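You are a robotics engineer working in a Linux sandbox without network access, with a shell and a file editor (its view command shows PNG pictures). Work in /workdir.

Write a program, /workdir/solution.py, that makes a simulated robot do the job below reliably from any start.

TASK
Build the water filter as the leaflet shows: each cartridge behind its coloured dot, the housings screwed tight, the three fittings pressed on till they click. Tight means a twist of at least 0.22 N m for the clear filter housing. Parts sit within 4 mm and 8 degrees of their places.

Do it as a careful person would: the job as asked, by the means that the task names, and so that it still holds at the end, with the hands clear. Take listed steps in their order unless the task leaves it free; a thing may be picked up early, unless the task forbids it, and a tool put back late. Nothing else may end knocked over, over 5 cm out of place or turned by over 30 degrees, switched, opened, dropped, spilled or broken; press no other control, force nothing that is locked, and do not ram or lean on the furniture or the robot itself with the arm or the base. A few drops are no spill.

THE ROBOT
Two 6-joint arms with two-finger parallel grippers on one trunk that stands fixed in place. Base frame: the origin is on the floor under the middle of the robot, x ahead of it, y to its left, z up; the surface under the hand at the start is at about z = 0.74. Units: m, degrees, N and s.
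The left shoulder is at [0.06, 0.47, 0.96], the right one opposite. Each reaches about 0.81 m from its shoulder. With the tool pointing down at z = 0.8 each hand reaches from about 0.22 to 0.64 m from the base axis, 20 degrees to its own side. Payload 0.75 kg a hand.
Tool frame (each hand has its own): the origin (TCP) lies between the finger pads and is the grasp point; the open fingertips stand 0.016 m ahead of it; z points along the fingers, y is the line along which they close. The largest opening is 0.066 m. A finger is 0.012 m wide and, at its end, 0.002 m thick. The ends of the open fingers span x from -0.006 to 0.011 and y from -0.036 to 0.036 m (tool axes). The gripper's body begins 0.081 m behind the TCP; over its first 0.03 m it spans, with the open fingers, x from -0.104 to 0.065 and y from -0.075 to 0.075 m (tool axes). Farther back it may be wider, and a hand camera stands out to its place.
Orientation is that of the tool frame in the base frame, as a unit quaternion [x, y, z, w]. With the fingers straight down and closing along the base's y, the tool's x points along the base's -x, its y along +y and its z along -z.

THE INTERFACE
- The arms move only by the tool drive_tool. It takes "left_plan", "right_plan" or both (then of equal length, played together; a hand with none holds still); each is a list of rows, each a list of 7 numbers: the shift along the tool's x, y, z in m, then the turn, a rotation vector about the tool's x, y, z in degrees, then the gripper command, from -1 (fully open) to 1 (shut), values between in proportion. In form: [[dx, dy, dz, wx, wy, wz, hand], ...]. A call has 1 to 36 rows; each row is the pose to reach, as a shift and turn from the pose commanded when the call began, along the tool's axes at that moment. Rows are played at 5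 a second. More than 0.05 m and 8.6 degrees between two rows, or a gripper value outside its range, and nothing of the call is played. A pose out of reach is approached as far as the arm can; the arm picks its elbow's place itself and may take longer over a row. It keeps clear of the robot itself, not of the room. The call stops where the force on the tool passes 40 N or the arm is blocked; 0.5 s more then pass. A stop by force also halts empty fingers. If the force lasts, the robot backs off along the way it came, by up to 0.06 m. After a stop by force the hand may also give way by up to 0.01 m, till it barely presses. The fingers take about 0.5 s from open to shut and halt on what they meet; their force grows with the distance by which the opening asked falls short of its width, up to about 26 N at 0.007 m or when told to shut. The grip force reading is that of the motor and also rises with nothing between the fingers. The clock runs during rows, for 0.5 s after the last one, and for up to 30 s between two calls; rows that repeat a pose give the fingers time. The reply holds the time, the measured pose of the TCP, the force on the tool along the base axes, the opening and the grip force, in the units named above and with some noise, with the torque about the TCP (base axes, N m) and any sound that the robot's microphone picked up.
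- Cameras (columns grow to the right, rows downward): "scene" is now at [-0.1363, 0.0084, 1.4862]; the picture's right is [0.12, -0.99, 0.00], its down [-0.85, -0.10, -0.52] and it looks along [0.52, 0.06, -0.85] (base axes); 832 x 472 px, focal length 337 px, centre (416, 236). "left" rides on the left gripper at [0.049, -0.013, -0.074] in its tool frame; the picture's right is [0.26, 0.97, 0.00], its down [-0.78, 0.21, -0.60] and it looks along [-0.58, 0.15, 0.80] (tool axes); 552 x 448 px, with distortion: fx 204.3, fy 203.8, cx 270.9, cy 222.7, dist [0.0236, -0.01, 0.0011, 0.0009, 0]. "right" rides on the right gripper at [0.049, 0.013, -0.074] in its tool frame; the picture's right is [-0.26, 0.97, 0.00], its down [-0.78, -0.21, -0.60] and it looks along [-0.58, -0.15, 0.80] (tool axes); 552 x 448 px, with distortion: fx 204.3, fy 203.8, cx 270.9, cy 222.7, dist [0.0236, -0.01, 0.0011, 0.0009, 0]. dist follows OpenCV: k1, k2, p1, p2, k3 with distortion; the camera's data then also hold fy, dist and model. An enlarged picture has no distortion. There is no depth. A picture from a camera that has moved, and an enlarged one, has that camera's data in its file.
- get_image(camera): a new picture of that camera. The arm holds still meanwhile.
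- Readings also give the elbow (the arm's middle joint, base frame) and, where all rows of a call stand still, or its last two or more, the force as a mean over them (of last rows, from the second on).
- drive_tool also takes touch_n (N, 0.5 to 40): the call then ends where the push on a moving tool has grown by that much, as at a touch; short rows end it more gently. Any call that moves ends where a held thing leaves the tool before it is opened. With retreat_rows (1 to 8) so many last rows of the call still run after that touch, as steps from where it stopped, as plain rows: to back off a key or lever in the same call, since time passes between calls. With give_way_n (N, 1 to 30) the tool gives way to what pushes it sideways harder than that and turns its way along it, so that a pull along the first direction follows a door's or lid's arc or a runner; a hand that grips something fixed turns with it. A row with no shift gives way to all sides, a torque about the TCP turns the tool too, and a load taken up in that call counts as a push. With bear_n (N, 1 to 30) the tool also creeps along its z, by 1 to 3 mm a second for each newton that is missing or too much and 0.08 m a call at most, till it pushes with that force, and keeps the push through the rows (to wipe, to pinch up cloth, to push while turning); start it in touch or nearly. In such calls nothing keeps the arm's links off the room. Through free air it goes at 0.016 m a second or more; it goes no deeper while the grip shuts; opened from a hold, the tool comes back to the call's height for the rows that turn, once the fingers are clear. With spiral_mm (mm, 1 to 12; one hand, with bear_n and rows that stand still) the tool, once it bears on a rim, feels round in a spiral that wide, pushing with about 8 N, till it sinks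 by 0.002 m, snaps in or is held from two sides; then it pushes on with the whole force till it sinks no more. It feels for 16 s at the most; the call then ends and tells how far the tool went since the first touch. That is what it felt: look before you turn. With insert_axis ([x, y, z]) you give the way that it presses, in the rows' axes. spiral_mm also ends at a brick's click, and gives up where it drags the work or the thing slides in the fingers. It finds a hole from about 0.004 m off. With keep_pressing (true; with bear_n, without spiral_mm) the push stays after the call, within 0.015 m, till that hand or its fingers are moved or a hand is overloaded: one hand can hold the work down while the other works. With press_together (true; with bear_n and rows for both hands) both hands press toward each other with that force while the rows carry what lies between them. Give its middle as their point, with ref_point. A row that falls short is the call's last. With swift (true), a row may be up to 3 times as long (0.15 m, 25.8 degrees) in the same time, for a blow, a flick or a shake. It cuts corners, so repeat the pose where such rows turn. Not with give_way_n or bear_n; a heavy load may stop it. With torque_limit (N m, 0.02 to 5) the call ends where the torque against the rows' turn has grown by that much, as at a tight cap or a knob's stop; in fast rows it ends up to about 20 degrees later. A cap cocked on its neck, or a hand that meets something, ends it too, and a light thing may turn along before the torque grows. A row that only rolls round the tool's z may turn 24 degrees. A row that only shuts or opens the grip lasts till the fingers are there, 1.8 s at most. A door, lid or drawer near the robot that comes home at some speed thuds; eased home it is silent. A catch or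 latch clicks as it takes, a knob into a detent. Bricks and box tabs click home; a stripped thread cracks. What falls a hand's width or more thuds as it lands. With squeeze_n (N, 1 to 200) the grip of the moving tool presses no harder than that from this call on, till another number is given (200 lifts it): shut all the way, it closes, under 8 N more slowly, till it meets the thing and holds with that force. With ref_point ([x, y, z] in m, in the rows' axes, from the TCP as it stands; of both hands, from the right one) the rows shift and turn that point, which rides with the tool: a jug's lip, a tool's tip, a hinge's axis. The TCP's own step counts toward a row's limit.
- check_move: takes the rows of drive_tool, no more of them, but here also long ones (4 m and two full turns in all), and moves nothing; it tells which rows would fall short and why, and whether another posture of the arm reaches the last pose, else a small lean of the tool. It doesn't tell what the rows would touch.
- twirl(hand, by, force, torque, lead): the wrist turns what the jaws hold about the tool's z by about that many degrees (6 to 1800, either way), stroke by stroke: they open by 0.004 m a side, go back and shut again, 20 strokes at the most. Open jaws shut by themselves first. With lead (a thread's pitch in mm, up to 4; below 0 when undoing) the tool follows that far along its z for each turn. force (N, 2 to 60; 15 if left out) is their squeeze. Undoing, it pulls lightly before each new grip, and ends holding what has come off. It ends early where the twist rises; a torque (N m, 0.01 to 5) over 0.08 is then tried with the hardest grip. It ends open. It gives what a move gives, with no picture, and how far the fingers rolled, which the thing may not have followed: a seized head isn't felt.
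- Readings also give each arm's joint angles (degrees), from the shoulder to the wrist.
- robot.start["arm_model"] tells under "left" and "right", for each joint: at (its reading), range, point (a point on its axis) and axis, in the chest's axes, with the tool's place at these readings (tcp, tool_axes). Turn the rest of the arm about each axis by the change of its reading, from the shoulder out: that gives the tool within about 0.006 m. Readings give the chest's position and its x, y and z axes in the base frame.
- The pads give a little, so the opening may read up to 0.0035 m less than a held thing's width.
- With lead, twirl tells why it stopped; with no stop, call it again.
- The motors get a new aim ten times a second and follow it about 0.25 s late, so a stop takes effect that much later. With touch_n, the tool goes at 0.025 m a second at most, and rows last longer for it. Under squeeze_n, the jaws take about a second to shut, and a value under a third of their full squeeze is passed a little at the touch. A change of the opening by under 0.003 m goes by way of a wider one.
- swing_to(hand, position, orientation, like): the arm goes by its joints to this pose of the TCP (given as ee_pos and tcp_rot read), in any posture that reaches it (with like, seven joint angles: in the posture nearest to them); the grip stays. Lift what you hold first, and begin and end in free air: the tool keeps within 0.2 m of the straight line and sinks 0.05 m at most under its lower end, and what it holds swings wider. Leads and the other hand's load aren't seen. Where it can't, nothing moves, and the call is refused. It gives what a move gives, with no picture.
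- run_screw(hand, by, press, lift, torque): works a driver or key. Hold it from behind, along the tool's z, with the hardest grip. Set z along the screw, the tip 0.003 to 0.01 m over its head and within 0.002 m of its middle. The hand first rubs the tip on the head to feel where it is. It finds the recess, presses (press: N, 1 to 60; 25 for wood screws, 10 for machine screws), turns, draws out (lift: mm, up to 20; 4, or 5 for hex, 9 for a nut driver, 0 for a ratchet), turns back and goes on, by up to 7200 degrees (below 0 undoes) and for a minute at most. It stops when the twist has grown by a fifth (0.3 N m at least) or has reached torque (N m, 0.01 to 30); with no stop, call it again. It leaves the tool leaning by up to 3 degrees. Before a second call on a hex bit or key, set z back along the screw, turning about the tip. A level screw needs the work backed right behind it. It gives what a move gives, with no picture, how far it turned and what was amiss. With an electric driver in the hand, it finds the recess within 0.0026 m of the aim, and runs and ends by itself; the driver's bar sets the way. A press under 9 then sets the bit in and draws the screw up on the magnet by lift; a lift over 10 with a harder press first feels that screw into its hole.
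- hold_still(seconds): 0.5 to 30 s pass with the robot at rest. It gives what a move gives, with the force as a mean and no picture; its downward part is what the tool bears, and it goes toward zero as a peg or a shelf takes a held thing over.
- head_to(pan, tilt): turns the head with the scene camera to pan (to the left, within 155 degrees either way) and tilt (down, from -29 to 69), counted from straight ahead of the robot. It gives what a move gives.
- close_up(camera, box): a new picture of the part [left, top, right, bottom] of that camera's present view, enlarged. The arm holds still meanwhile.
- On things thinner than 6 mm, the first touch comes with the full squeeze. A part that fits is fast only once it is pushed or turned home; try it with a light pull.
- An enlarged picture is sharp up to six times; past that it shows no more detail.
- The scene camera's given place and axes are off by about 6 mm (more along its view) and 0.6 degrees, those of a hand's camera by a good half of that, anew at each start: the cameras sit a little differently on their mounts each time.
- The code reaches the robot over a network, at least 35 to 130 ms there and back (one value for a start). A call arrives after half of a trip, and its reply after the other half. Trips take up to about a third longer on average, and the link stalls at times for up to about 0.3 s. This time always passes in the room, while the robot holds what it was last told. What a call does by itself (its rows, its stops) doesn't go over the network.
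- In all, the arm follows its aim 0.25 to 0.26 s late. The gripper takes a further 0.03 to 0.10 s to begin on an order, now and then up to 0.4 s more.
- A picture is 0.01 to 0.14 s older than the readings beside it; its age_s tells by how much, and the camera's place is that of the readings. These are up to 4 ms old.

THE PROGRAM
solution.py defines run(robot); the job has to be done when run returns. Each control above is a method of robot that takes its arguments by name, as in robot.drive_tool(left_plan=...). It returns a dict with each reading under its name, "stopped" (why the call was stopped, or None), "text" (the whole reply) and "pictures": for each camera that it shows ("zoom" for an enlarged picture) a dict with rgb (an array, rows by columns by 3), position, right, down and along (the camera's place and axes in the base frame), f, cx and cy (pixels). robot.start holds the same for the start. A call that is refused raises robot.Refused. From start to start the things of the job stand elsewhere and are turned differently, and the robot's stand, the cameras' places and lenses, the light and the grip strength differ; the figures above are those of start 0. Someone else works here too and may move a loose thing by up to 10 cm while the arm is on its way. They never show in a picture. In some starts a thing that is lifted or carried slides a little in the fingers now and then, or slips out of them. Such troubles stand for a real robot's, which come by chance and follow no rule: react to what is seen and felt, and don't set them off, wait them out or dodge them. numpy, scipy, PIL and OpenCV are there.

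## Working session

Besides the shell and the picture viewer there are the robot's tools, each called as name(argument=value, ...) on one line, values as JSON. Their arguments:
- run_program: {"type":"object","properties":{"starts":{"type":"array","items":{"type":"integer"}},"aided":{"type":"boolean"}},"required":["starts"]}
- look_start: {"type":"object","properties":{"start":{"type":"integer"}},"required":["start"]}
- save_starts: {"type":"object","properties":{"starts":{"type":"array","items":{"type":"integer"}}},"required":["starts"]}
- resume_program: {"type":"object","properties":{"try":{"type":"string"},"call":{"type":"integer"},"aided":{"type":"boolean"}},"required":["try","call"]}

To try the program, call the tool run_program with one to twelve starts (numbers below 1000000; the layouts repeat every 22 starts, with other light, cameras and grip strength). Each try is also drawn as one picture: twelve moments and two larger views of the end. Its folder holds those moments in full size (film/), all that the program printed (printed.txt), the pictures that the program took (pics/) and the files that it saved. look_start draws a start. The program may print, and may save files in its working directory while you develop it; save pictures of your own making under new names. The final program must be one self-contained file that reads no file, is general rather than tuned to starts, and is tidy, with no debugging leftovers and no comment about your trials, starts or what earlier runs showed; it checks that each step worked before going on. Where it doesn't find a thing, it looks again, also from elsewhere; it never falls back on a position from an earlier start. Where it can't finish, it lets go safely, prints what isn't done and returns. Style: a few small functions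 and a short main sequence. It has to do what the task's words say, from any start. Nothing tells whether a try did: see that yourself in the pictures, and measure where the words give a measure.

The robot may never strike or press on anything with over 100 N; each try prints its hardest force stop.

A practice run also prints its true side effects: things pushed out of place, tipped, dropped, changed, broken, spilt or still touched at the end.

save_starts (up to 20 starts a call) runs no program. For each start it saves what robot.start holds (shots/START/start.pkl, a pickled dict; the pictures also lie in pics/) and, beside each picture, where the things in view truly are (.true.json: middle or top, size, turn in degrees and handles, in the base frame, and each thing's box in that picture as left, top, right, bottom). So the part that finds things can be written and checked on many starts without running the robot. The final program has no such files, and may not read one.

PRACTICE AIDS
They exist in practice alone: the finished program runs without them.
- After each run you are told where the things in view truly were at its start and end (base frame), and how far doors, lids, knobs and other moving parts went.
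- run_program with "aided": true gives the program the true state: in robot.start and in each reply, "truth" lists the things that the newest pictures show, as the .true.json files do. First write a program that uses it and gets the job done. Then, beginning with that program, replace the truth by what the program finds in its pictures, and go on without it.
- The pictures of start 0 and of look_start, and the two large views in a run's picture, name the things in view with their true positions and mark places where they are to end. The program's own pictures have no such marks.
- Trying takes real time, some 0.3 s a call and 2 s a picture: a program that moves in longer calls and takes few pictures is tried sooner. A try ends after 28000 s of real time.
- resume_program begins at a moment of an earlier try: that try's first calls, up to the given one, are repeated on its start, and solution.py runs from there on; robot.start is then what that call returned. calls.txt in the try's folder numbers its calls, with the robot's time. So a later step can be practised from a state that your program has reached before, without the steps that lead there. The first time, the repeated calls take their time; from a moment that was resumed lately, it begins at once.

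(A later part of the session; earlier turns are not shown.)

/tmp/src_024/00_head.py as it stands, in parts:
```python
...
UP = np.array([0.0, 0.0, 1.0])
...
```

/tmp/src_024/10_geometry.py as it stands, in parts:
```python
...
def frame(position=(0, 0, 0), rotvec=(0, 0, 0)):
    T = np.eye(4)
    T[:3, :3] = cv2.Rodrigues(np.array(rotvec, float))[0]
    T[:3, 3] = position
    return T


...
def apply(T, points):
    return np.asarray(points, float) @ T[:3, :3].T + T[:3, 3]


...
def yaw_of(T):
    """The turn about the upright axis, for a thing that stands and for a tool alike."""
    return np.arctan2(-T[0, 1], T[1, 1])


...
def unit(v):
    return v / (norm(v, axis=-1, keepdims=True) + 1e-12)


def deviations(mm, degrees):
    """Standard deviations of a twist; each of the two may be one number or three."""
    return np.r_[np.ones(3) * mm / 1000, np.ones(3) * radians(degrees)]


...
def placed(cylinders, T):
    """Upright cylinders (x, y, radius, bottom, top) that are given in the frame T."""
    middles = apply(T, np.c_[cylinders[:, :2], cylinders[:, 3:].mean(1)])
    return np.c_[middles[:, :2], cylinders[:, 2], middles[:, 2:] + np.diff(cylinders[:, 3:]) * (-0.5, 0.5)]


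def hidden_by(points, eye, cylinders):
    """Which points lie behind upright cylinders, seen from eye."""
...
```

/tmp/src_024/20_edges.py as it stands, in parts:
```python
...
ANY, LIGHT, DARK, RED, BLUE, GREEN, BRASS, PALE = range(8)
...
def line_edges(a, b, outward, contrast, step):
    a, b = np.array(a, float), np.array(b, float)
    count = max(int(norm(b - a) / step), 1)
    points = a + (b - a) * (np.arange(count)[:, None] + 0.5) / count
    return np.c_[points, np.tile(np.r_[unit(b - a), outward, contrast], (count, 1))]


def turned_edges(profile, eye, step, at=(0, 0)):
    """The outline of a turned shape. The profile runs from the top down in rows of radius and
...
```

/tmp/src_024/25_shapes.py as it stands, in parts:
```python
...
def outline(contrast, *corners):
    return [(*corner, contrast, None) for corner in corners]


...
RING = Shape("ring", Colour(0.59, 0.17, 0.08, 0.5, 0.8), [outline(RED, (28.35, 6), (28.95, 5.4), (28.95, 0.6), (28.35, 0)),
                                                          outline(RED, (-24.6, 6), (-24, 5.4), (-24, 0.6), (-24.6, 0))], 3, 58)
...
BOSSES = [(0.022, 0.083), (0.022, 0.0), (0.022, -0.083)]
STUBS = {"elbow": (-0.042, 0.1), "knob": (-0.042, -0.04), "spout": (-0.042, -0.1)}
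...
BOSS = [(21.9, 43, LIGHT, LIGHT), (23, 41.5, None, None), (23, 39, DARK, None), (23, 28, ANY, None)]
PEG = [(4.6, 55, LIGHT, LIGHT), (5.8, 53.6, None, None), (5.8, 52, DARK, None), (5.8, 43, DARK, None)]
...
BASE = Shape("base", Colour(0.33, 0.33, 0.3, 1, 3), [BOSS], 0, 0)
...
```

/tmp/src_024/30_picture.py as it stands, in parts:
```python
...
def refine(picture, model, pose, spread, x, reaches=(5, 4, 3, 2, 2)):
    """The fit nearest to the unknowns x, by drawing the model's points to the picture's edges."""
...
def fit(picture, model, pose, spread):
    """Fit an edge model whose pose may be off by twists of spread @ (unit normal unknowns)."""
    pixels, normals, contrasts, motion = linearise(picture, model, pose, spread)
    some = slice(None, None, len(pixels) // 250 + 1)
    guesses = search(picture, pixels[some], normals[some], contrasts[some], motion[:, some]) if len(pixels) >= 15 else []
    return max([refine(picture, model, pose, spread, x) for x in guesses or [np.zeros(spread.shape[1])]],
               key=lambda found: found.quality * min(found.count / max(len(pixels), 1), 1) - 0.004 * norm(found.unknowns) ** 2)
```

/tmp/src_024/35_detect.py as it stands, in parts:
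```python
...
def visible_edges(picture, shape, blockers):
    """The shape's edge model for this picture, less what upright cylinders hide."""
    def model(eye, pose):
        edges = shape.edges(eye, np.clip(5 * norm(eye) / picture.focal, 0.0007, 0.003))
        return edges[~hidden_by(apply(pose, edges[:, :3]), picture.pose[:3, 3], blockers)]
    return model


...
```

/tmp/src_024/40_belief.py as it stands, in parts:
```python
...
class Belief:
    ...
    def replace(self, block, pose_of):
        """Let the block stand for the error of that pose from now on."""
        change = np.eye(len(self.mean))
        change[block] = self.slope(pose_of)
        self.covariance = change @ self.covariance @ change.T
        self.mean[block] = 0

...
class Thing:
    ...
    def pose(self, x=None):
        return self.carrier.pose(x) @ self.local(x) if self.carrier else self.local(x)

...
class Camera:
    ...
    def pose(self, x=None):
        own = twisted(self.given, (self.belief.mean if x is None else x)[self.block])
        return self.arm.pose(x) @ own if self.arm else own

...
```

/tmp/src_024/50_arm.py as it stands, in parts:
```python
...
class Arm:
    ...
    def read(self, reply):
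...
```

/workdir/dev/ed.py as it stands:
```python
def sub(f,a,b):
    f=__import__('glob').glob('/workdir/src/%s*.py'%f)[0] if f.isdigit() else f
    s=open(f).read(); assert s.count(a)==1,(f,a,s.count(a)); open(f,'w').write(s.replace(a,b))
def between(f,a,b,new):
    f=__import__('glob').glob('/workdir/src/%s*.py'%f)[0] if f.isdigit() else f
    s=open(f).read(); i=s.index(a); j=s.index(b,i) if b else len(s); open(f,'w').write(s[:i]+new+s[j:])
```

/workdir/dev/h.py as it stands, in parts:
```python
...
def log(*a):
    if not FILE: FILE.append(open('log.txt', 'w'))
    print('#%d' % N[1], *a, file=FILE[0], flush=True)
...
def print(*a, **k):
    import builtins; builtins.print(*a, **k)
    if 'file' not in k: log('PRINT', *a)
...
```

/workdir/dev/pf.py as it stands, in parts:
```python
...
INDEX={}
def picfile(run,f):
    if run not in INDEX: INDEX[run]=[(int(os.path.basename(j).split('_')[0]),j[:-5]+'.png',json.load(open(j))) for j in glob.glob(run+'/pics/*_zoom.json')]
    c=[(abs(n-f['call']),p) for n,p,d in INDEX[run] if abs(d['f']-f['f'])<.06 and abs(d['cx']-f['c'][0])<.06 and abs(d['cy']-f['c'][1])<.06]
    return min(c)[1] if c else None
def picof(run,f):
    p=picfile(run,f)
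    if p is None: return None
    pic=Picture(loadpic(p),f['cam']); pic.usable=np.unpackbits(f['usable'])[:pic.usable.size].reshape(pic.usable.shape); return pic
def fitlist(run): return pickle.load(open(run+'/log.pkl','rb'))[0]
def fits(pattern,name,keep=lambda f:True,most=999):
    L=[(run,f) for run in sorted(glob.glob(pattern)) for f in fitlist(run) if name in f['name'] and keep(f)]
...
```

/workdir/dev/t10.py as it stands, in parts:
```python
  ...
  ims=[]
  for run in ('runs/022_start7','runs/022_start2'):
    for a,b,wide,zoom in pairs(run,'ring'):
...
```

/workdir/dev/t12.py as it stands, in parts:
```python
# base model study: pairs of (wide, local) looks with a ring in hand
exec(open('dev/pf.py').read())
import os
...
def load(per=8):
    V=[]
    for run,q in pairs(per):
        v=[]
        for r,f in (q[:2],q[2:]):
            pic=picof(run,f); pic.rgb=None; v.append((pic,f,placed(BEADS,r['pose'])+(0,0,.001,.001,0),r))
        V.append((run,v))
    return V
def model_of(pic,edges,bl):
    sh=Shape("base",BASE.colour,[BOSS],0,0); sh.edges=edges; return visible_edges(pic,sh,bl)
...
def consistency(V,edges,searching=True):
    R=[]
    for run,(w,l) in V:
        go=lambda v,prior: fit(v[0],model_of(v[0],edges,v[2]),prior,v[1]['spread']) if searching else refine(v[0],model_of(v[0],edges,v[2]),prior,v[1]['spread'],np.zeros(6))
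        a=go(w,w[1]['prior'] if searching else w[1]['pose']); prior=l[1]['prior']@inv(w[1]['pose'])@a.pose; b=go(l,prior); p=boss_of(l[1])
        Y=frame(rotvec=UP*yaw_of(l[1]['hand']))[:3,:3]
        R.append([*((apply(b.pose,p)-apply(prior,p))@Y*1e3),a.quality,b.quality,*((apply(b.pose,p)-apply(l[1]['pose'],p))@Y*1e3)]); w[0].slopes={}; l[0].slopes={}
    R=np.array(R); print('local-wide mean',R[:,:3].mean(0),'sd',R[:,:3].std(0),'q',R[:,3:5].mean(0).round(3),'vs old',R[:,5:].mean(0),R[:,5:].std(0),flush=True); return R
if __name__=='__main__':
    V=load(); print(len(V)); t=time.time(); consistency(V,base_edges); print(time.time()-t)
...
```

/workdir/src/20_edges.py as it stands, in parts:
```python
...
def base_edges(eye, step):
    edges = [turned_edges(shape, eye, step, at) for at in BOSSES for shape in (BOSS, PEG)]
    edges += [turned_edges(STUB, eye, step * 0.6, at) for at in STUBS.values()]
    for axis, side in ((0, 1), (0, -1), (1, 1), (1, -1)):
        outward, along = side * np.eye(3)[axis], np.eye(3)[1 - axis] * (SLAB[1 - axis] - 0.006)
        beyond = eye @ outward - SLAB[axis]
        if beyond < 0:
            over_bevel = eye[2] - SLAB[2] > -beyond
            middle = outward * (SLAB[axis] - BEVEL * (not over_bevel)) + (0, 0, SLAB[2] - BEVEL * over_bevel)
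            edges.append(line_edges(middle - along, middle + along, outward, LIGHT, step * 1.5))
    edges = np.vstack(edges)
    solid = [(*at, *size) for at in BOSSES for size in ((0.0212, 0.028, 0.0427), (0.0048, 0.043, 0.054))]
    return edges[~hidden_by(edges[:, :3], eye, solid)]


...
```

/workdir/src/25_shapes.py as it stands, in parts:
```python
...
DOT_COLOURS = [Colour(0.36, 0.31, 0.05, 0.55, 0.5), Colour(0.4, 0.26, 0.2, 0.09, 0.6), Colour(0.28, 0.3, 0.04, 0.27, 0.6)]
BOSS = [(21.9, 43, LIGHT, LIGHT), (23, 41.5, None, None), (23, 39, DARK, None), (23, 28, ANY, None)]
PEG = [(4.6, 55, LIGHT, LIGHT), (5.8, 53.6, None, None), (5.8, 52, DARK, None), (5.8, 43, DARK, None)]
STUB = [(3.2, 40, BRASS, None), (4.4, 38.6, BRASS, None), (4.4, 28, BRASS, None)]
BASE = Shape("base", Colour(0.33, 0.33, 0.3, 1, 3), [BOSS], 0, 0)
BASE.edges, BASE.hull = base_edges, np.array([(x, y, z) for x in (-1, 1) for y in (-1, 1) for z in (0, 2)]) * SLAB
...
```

View /tmp/a.jpg

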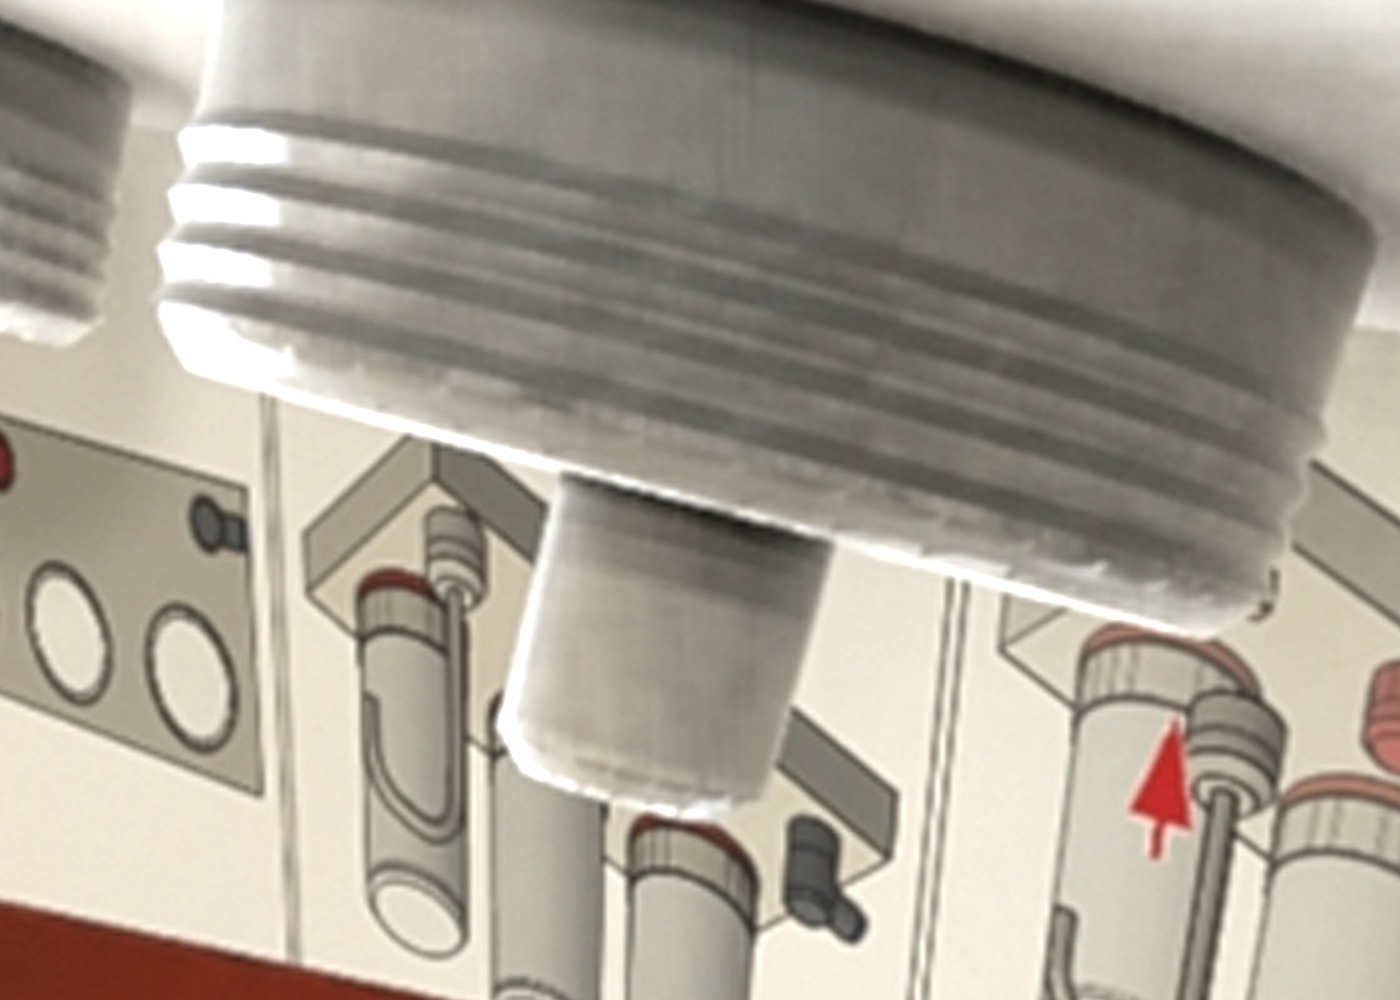

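```bash
cd /workdir; python3 - <<'E'
s=open('dev/pf.py').read()
a=s.index('def picfile'); b=s.index('def picof')
s=s[:a]+'''def picfile(run,f):
    if run not in INDEX:
        P=[(int(os.path.basename(j).split('_')[0]),j[:-5]+'.png',json.load(open(j))) for j in glob.glob(run+'/pics/*_zoom.json')]; D={}
        for n,p,d in P: D.setdefault(round(d['f']),[]).append((n,p,d))
        same=lambda f:[(n,p) for k in (-1,0,1) for n,p,d in D.get(round(f['f'])+k,[]) if abs(d['f']-f['f'])<.06 and abs(d['cx']-f['c'][0])<.06 and abs(d['cy']-f['c'][1])<.06 and norm(np.array(d['position'])-f['cam'][:3,3])<.06]
        U=np.array([(g['call'],same(g)[0][0]-g['call']) for g in fitlist(run) if len(same(g))==1]); INDEX[run]=same,U
    same,U=INDEX[run]; want=f['call']+U[np.abs(U[:,0]-f['call']-.4).argmin(),1]
    c=[(abs(n-want),p) for n,p in same(f)]
    return min(c)[1] if c else None
'''+s[b:]
open('dev/pf.py','w').write(s)
E
cat > /tmp/v9.py <<'E'
s=open('dev/t12.py').read(); exec(s[:s.index("if __name__")])
V=load(); V=[v for v in V if v[1][0][1]['q']>.2][::2] if len(sys.argv)<3 else V
def variant(k):
    if k=='b': BOSS[:]=[(21.3,43,ANY,None),(23,41.2,ANY,None),(23,33.5,None,None),(22.7,33,ANY,None),(22.7,28,ANY,None)]; PEG[:]=[(4.3,55,LIGHT,None),(5.8,53.5,ANY,None),(5.8,43,ANY,None)]
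    if k=='c': BOSS[:]=[(21.3,43,ANY,None),(23,41.2,ANY,None),(23,33.5,None,None),(22.7,33,ANY,None),(22.7,28.1,None,None),(22.7,28,None,None)]; PEG[:]=[(4.3,55,LIGHT,None),(5.8,53.5,ANY,None),(5.8,44,None,None),(5.8,43,None,None)]
    if k=='d': BOSS[:]=[(21.3,43,ANY,ANY),(23,41.2,ANY,None),(23,33.5,None,None),(22.7,33,ANY,None),(22.7,28,ANY,None)]; PEG[:]=[(4.3,55,LIGHT,ANY),(5.8,53.5,ANY,LIGHT),(5.8,44,None,None),(5.8,43,None,None)]
for k in sys.argv[1]: variant(k); print(k,end=' '); consistency(V,base_edges)
E
(OMP_NUM_THREADS=1 python3 /tmp/v9.py ab & OMP_NUM_THREADS=1 python3 /tmp/v9.py cd; wait)
```

```text
c local-wide mean [-0.09  0.11  0.24] sd [0.53 0.32 0.49] q [0.46 0.47] vs old [-0.07  0.21  0.3 ] [0.92 0.38 0.54]
a local-wide mean [-0.01  0.07  0.01] sd [0.78 0.45 0.5 ] q [0.38 0.32] vs old [ 0.01 -0.01 -0.01] [0.08 0.05 0.08]
b local-wide mean [-0.05  0.11  0.3 ] sd [0.59 0.35 0.49] q [0.42 0.42] vs old [-0.09  0.22  0.31] [0.77 0.36 0.48]
d local-wide mean [0.01 0.03 0.24] sd [0.69 0.35 0.55] q [0.35 0.37] vs old [-0.02  0.18  0.28] [0.82 0.33 0.49]
```

```bash
cd /workdir; cat > dev/t13.py <<'E'
s=open('dev/t12.py').read(); exec(s[:s.index("if __name__")])
P0=dict(bt=21.3,br=23,bz=41.2,pt=4.3,pr=5.8,pz=55,st=3.2,sr=4.4,sz=40,sc=1.4,sx=-42,bx=22,X=60,Y=125,H=28,bev=3.4,round=0)
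def make(p,slabstep=1.5,near=False,stubstep=.6):
    boss=[(p['bt'],43,ANY,None),(p['br'],p['bz'],ANY,None),(p['br'],33.5,None,None),(22.7,28,None,None)]
    peg=[(p['pt'],p['pz'],LIGHT,None),(p['pr'],p['pz']-1.5,ANY,None),(p['pr'],44,None,None),(p['pr'],43,None,None)]
    stub=[(p['st'],p['sz'],BRASS,None),(p['sr'],p['sz']-p['sc'],BRASS,None),(p['sr'],p['H'],BRASS,None)]
    bosses=[(p['bx']/1e3,y) for _,y in BOSSES]; S=np.array([p['X'],p['Y'],p['H']])/1e3; B=p['bev']/1e3
    def edges(eye,step):
        E=[turned_edges(sh,eye,step,at) for at in bosses for sh in (boss,peg)]+[turned_edges(stub,eye,step*stubstep,(p['sx']/1e3,y)) for _,y in STUBS.values()]
        for axis,side in ((0,1),(0,-1),(1,1),(1,-1)):
            outward,along=side*np.eye(3)[axis],np.eye(3)[1-axis]*(S[1-axis]-.006); beyond=eye@outward-S[axis]
            if beyond<0:
                if p['round']: n=unit(outward*(eye[2]-S[2])-UP*beyond); middle=outward*(S[axis]-B)+UP*(S[2]-B)+B*n
                else: ob=eye[2]-S[2]>-beyond; middle=outward*(S[axis]-B*(not ob))+(0,0,S[2]-B*ob)
                E.append(line_edges(middle-along,middle+along,outward,LIGHT,step*slabstep))
        E=np.vstack(E); solid=[(*at,*size) for at in bosses for size in ((0.0208,0.028,0.0427),(0.0040,0.043,0.054))]
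        return E[~hidden_by(E[:,:3],eye,solid)]
    return edges
def tune(V,p,keys,steps):
    W=[[v[0],v[1],v[2],v[1]['pose']] for _,pair in V for v in pair]
    def merit(p,keep=False):
        e=make(p); Q=[]
        for w in W:
            f=refine(w[0],model_of(w[0],e,w[2]),w[3],w[1]['spread'],np.zeros(6),(4,3,2,2) if keep else (2,2)); Q.append(f.quality)
            if keep: w[3]=f.pose
        return np.mean(Q)
    for st in steps:
        merit(p,True); best=merit(p)
        for k in keys:
            for d in (st,-st):
                moved=False
                while True:
                    r=dict(p); r[k]=round(r[k]+d*(3 if k=='bev' else 1),2); m=merit(r)
                    if m<=best+3e-4: break
                    p,best,moved=r,m,True
                if moved: break
        print(st,'%.4f'%best,p,flush=True)
    return p
if __name__=='__main__':
    V=[v for v in load() if v[1][0][1]['q']>.2]; p=dict(P0,round=int(sys.argv[1])); p['bev']=5.5 if p['round'] else 3.4
    p=tune(V[1::2],p,['bev','X','Y','H','bt','br','bz','pt','pr','pz','st','sr','sz','sc','sx','bx'],(.3,.15)); consistency(V[::2],make(p))
E
time (OMP_NUM_THREADS=1 python3 dev/t13.py 0 & OMP_NUM_THREADS=1 python3 dev/t13.py 1; wait)
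```

```text
0.3 0.5341 {'bt': 21.3, 'br': 23, 'bz': 41.2, 'pt': 4.3, 'pr': 5.8, 'pz': 55, 'st': 2.6, 'sr': 4.1, 'sz': 39.7, 'sc': 1.4, 'sx': -42.3, 'bx': 22, 'X': 60, 'Y': 125, 'H': 28, 'bev': 3.4, 'round': 0}
0.3 0.5366 {'bt': 21.3, 'br': 23, 'bz': 41.2, 'pt': 4.0, 'pr': 5.8, 'pz': 55, 'st': 2.3, 'sr': 4.1, 'sz': 39.4, 'sc': 1.4, 'sx': -42, 'bx': 22, 'X': 60, 'Y': 125, 'H': 28, 'bev': 5.5, 'round': 1}
0.15 0.5574 {'bt': 21.3, 'br': 23, 'bz': 41.2, 'pt': 4.15, 'pr': 5.95, 'pz': 54.85, 'st': 2.3, 'sr': 4.25, 'sz': 39.1, 'sc': 1.4, 'sx': -42, 'bx': 22, 'X': 60, 'Y': 125, 'H': 28, 'bev': 5.5, 'round': 1}
0.15 0.5573 {'bt': 21.3, 'br': 23, 'bz': 41.2, 'pt': 4.15, 'pr': 5.95, 'pz': 55, 'st': 2.6, 'sr': 4.25, 'sz': 39.1, 'sc': 1.4, 'sx': -42.15, 'bx': 22, 'X': 60, 'Y': 125, 'H': 27.85, 'bev': 3.4, 'round': 0}
local-wide mean [-0.05  0.06 -0.07] sd [0.47 0.3  0.42] q [0.55 0.56] vs old [-0.05  0.2   0.4 ] [0.8  0.36 0.49]
local-wide mean [-0.11  0.1   0.07] sd [0.46 0.31 0.43] q [0.54 0.55] vs old [0.01 0.21 0.28] [0.83 0.35 0.52]
real	5m35.176s
user	10m41.886s
sys	0m4.496s
```

```bash
cd /workdir; cat > /tmp/e.py <<'E'
exec(open('dev/ed.py').read())
between('25','BOSS = [','BASE = Shape','''BOSS = [(21.3, 43, ANY, None), (23, 41.2, ANY, None), (23, 33.5, None, None), (22.7, 28, None, None)]
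PEG = [(4.2, 55, LIGHT, None), (5.9, 53.5, ANY, None), (5.9, 44, None, None), (5.9, 43, None, None)]
STUB = outline(BRASS, (2.6, 39.1), (4.25, 37.7), (4.25, 28))
''')
sub('20','((0.0212, 0.028, 0.0427), (0.0048, 0.043, 0.054))','((0.0208, 0.028, 0.0427), (0.004, 0.043, 0.054))')
E
python3 /tmp/e.py
python3 -c "
import json
for t in json.load(open('shots/0/pics/000_scene.true.json'))['things'][:4]+json.load(open('shots/0/pics/000_scene.true.json'))['things'][-4:]: print({k:v for k,v in t.items() if k in('name','size','foot_top_z')})"
cat > /tmp/v10.py <<'E'
s=open('dev/t12.py').read(); exec(s[:s.index("if __name__")])
R=[]
for run,(w,l) in load()[::3]:
    pic,f,bl,r=l; g=refine(pic,visible_edges(pic,RING,[]),r['pose'],np.diag(deviations(5,np.array([5,5,.01]))),np.zeros(6))
    Y=frame(rotvec=UP*yaw_of(f['hand']))[:3,:3]; R.append([*((g.pose-r['pose'])[:3,3]@Y*1e3),g.quality,*apply(inv(f['hand']),g.pose@(0,0,.003,1) @np.eye(4)[:,:3])*1e3, np.degrees(np.arccos(-f['hand'][2,2]))])
R=np.array(R); print('in hand free-belief',R.mean(0),R.std(0))
for run in sorted(glob.glob('runs/025*'))+['runs/022_start2','runs/022_start7']:
    F=fitlist(run)
    for b,r in zip(F,F[1:]):
        if b['name']=='base' and r['name']=='ring' and r['call']==b['call']+1 and abs(r['pose'][2,3]-b['pose'][2,3]-.028)<.004:
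            pb,pr=picof(run,b),picof(run,r); gb=fit(pb,visible_edges(pb,BASE,[]),b['pose'],np.diag(deviations(1.5,.4)))
            base=r['cam']@inv(b['cam'])@gb.pose; bl=placed(BASE.solids,base)+(0,0,.001,.001,0)
            g=refine(pr,visible_edges(pr,RING,bl),r['pose'],np.diag(deviations(3,np.array([.3,.3,.01]))),np.zeros(6)); p=apply(inv(base),g.pose[:3,3])*1e3
            d=np.array([p[0]-22,(p[1]+41.5)%83-41.5,p[2]-28]); Y=frame(rotvec=UP*yaw_of(inv(base)@r['hand']))[:3,:3]
            print(run[5:],d@Y,'q %.2f %.2f'%(gb.quality,g.quality),np.sqrt(np.diag(g.covariance))[:3]*3)
E
OMP_NUM_THREADS=1 python3 /tmp/v10.py
```

```text
{'name': 'water filter base', 'size': [0.25, 0.12, 0.055], 'foot_top_z': [0.74, 0.795]}
{'name': 'orange sealing ring', 'size': [0.058, 0.058, 0.006], 'foot_top_z': [0.74, 0.746]}
{'name': 'white cartridge', 'size': [0.035, 0.035, 0.101], 'foot_top_z': [0.74, 0.841]}
{'name': 'blue end piece', 'size': [0.028, 0.028, 0.012], 'foot_top_z': [0.74, 0.752]}
{'name': 'clear filter housing', 'size': [0.057, 0.057, 0.125], 'foot_top_z': [0.74, 0.865]}
{'name': 'grey inlet elbow', 'size': [0.036, 0.021, 0.03], 'foot_top_z': [0.74, 0.77]}
{'name': 'red flow knob', 'size': [0.025, 0.025, 0.02], 'foot_top_z': [0.74, 0.76]}
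{'name': 'swan neck spout', 'size': [0.075, 0.03, 0.14], 'foot_top_z': [0.74, 0.88]}
in hand free-belief [-0.   -0.    0.    0.62  4.18 -0.2  13.3  15.63] [ 0.01  0.    0.01  0.07  1.26  0.56  1.94 11.04]
025_start0 [ 0.23 -0.08 -1.47] q 0.50 0.69 [0.07 0.05 0.16]
025_start0 [ 0.36 -1.07 -1.02] q 0.61 0.70 [0.04 0.03 0.14]
025_start11 [ 0.67  0.1  -0.96] q 0.55 0.75 [0.05 0.05 0.15]
025_start11 [-0.21 -0.3  -1.49] q 0.52 0.71 [0.06 0.06 0.13]
025_start16 [-0.85 -0.78 -2.05] q 0.54 0.61 [0.04 0.07 0.13]
025_start16 [ 0.2  -0.4  -0.65] q 0.49 0.68 [0.05 0.05 0.14]
025_start16 [ 0.56 -0.13 -1.39] q 0.61 0.67 [0.08 0.07 0.12]
025_start9 [ 0.88 -1.18 -0.61] q 0.56 0.68 [0.04 0.1  0.12]
022_start2 [-0.82  0.18 -0.87] q 0.48 0.66 [0.05 0.08 0.11]
022_start2 [ 0.6   0.02 -0.56] q 0.53 0.71 [0.04 0.06 0.14]
022_start2 [-0.4   0.93 -0.74] q 0.54 0.61 [0.04 0.1  0.09]
022_start7 [ 0.57  0.09 -0.79] q 0.52 0.68 [0.09 0.04 0.14]
022_start7 [ 0.21  0.28 -0.07] q 0.62 0.68 [0.05 0.03 0.13]
022_start7 [-1.04 -0.08 -0.93] q 0.47 0.58 [0.05 0.09 0.09]
```

```bash
cd /workdir; python3 - <<'E'
import re,glob
num=lambda s:[float(x) for x in re.findall(r'-?\d+\.?\d*(?:e-?\d+)?',s)]
for run in sorted(glob.glob('runs/02[2-5]*')):
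    out=[];held=False;n=0
    for l in open(run+'/log.txt'):
        if 'in hand' in l: held=True;n+=1;first=True
        if 'PLAN' in l or 'sits' in l: held=False
        if held and ' fit' in l and ' base' not in l and 'OK' in l:
            v=num(l[l.index('['):])
            if max(map(abs,v[:3]))>2.5: out.append(l.split()[0]+l.split()[3][:4]+('*' if first else '')+str(v[:5]).replace(' ',''))
            first=False
        if held and 'left the' in l: out.append(l.strip()[:150])
    print(run[5:],n,*out[:6])
E
grep -h -i "slip\|thud\|leave\|left the\|fell" runs/02[2-5]*/log.txt | cut -c1-220 | head
```

```text
022_start2 13 #189blac[-5.1,3.9,2.1,-0.2,0.5] #219whit[-5.0,1.3,-1.4,0.1,0.1] #254gree[0.1,0.6,2.7,-0.5,0.1] #287end[3.4,-1.8,1.8,2.5,-0.0]
022_start7 18 #112ring[-5.2,-0.6,-1.7,4.0,-15.9] #291blac[-5.9,-4.9,-2.9,-0.0,0.2] #361gree[-3.2,-3.7,0.6,-0.6,0.8] #507hous[-1.0,3.3,-0.4,2.0,0.4] #647hous[1.2,-4.0,-0.6,-1.5,-0.4]
023_start11 2
023_start16 5 #108ring[3.3,-3.5,2.6,5.2,3.0]
023_start17 10 #129     drive_tool ['stopped in row 7 (right hand): the held thing left the tool C=M'] #203ring[7.6,6.2,-3.3,-22.0,14.0] #265ring[0.2,-3.8,0.7,-7.5,6.6] #376ring[3.6,-2.6,-2.6,5.3,10.6] #438ring[-3.0,2.5,-2.5,-10.3,-5.0] #567ring[1.3,3.1,-1.4,-6.5,13.9]
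023_start3 7 #196ring[-0.2,2.9,-1.5,-12.5,1.7]
023_start5 10 #108ring[3.2,-1.8,-3.2,19.9,11.8] #122ring[-7.7,10.6,-1.2,7.3,7.2] #285ring[0.5,-2.6,-2.4,15.0,2.8] #377ring[-2.9,2.2,-1.9,-7.2,-8.6] #428ring[1.7,-1.2,-3.8,-9.7,-13.9]
023_start9 8 #74     drive_tool ['heard: thud', 'stopped in row 8 (right hand): the held thing left the tool C=M'] #121ring[0.2,-0.3,-3.3,-27.0,16.6] #156ring[2.8,3.0,-6.4,-29.6,19.4] #158ring[-4.1,-5.1,2.4,1.9,-1.4] #223ring[2.0,1.0,-4.9,-28.7,6.9] #225ring[-2.9,-4.7,3.1,-3.6,1.6]
024_start0 10
024_start1 11
024_start11 10
024_start12 11
024_start16 9 #170     drive_tool ['stopped in row 4 (left hand): the held thing left the tool C=M'] #289     drive_tool ['stopped in row 4 (left hand): the held thing left the tool C=M'] #779ring[0.3,1.1,-3.7,-1.7,-0.5] #865     drive_tool ['stopped in row 4 (left hand): the held thing left the tool C=M'] #1054     drive_tool ['stopped in row 9 (left hand): the held thing left the tool C=M']
024_start3 12
024_start4 10
024_start9 12 #399ring[-0.6,0.2,-3.3,0.1,-3.9] #784     drive_tool ['stopped in row 4 (left hand): the held thing left the tool C=M']
025_start0 4
025_start11 2
025_start16 3
025_start3 2 #109     drive_tool ['stopped in row 4 (right hand): the held thing left the tool C=M']
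025_start9 3 #91ring*[0.7,-1.1,-4.5,-1.6,-0.8] #196     drive_tool ['stopped in row 4 (left hand): the held thing left the tool C=M']
#100 PRINT setback: the ring has slipped
#104 PRINT setback: the ring has slipped
#108 PRINT setback: the ring has slipped
#129     drive_tool ['stopped in row 7 (right hand): the held thing left the tool C=M']
#132 PRINT setback: the ring has slipped
#195 PRINT setback: the ring has slipped
#199 PRINT setback: the ring has slipped
#305 PRINT setback: the ring has slipped
#309 PRINT setback: the ring has slipped
#313 PRINT setback: the ring has slipped
```

```bash
cd /workdir; ls; wc -l src/*.py; cat mk.sh
```

```text
__pycache__
dev
mk.sh
pics
runs
shots
solution.py
src
start0
   23 src/00_head.py
   85 src/10_geometry.py
   82 src/20_edges.py
   82 src/25_shapes.py
  141 src/30_picture.py
   57 src/35_detect.py
  106 src/40_belief.py
  148 src/50_arm.py
  102 src/60_plan.py
  126 src/70_bench.py
  116 src/75_survey.py
  230 src/80_handle.py
   80 src/90_run.py
 1378 total
#!/bin/sh
cat src/*.py dev/h.py "$@" > solution.py && python3 -m py_compile solution.py
```

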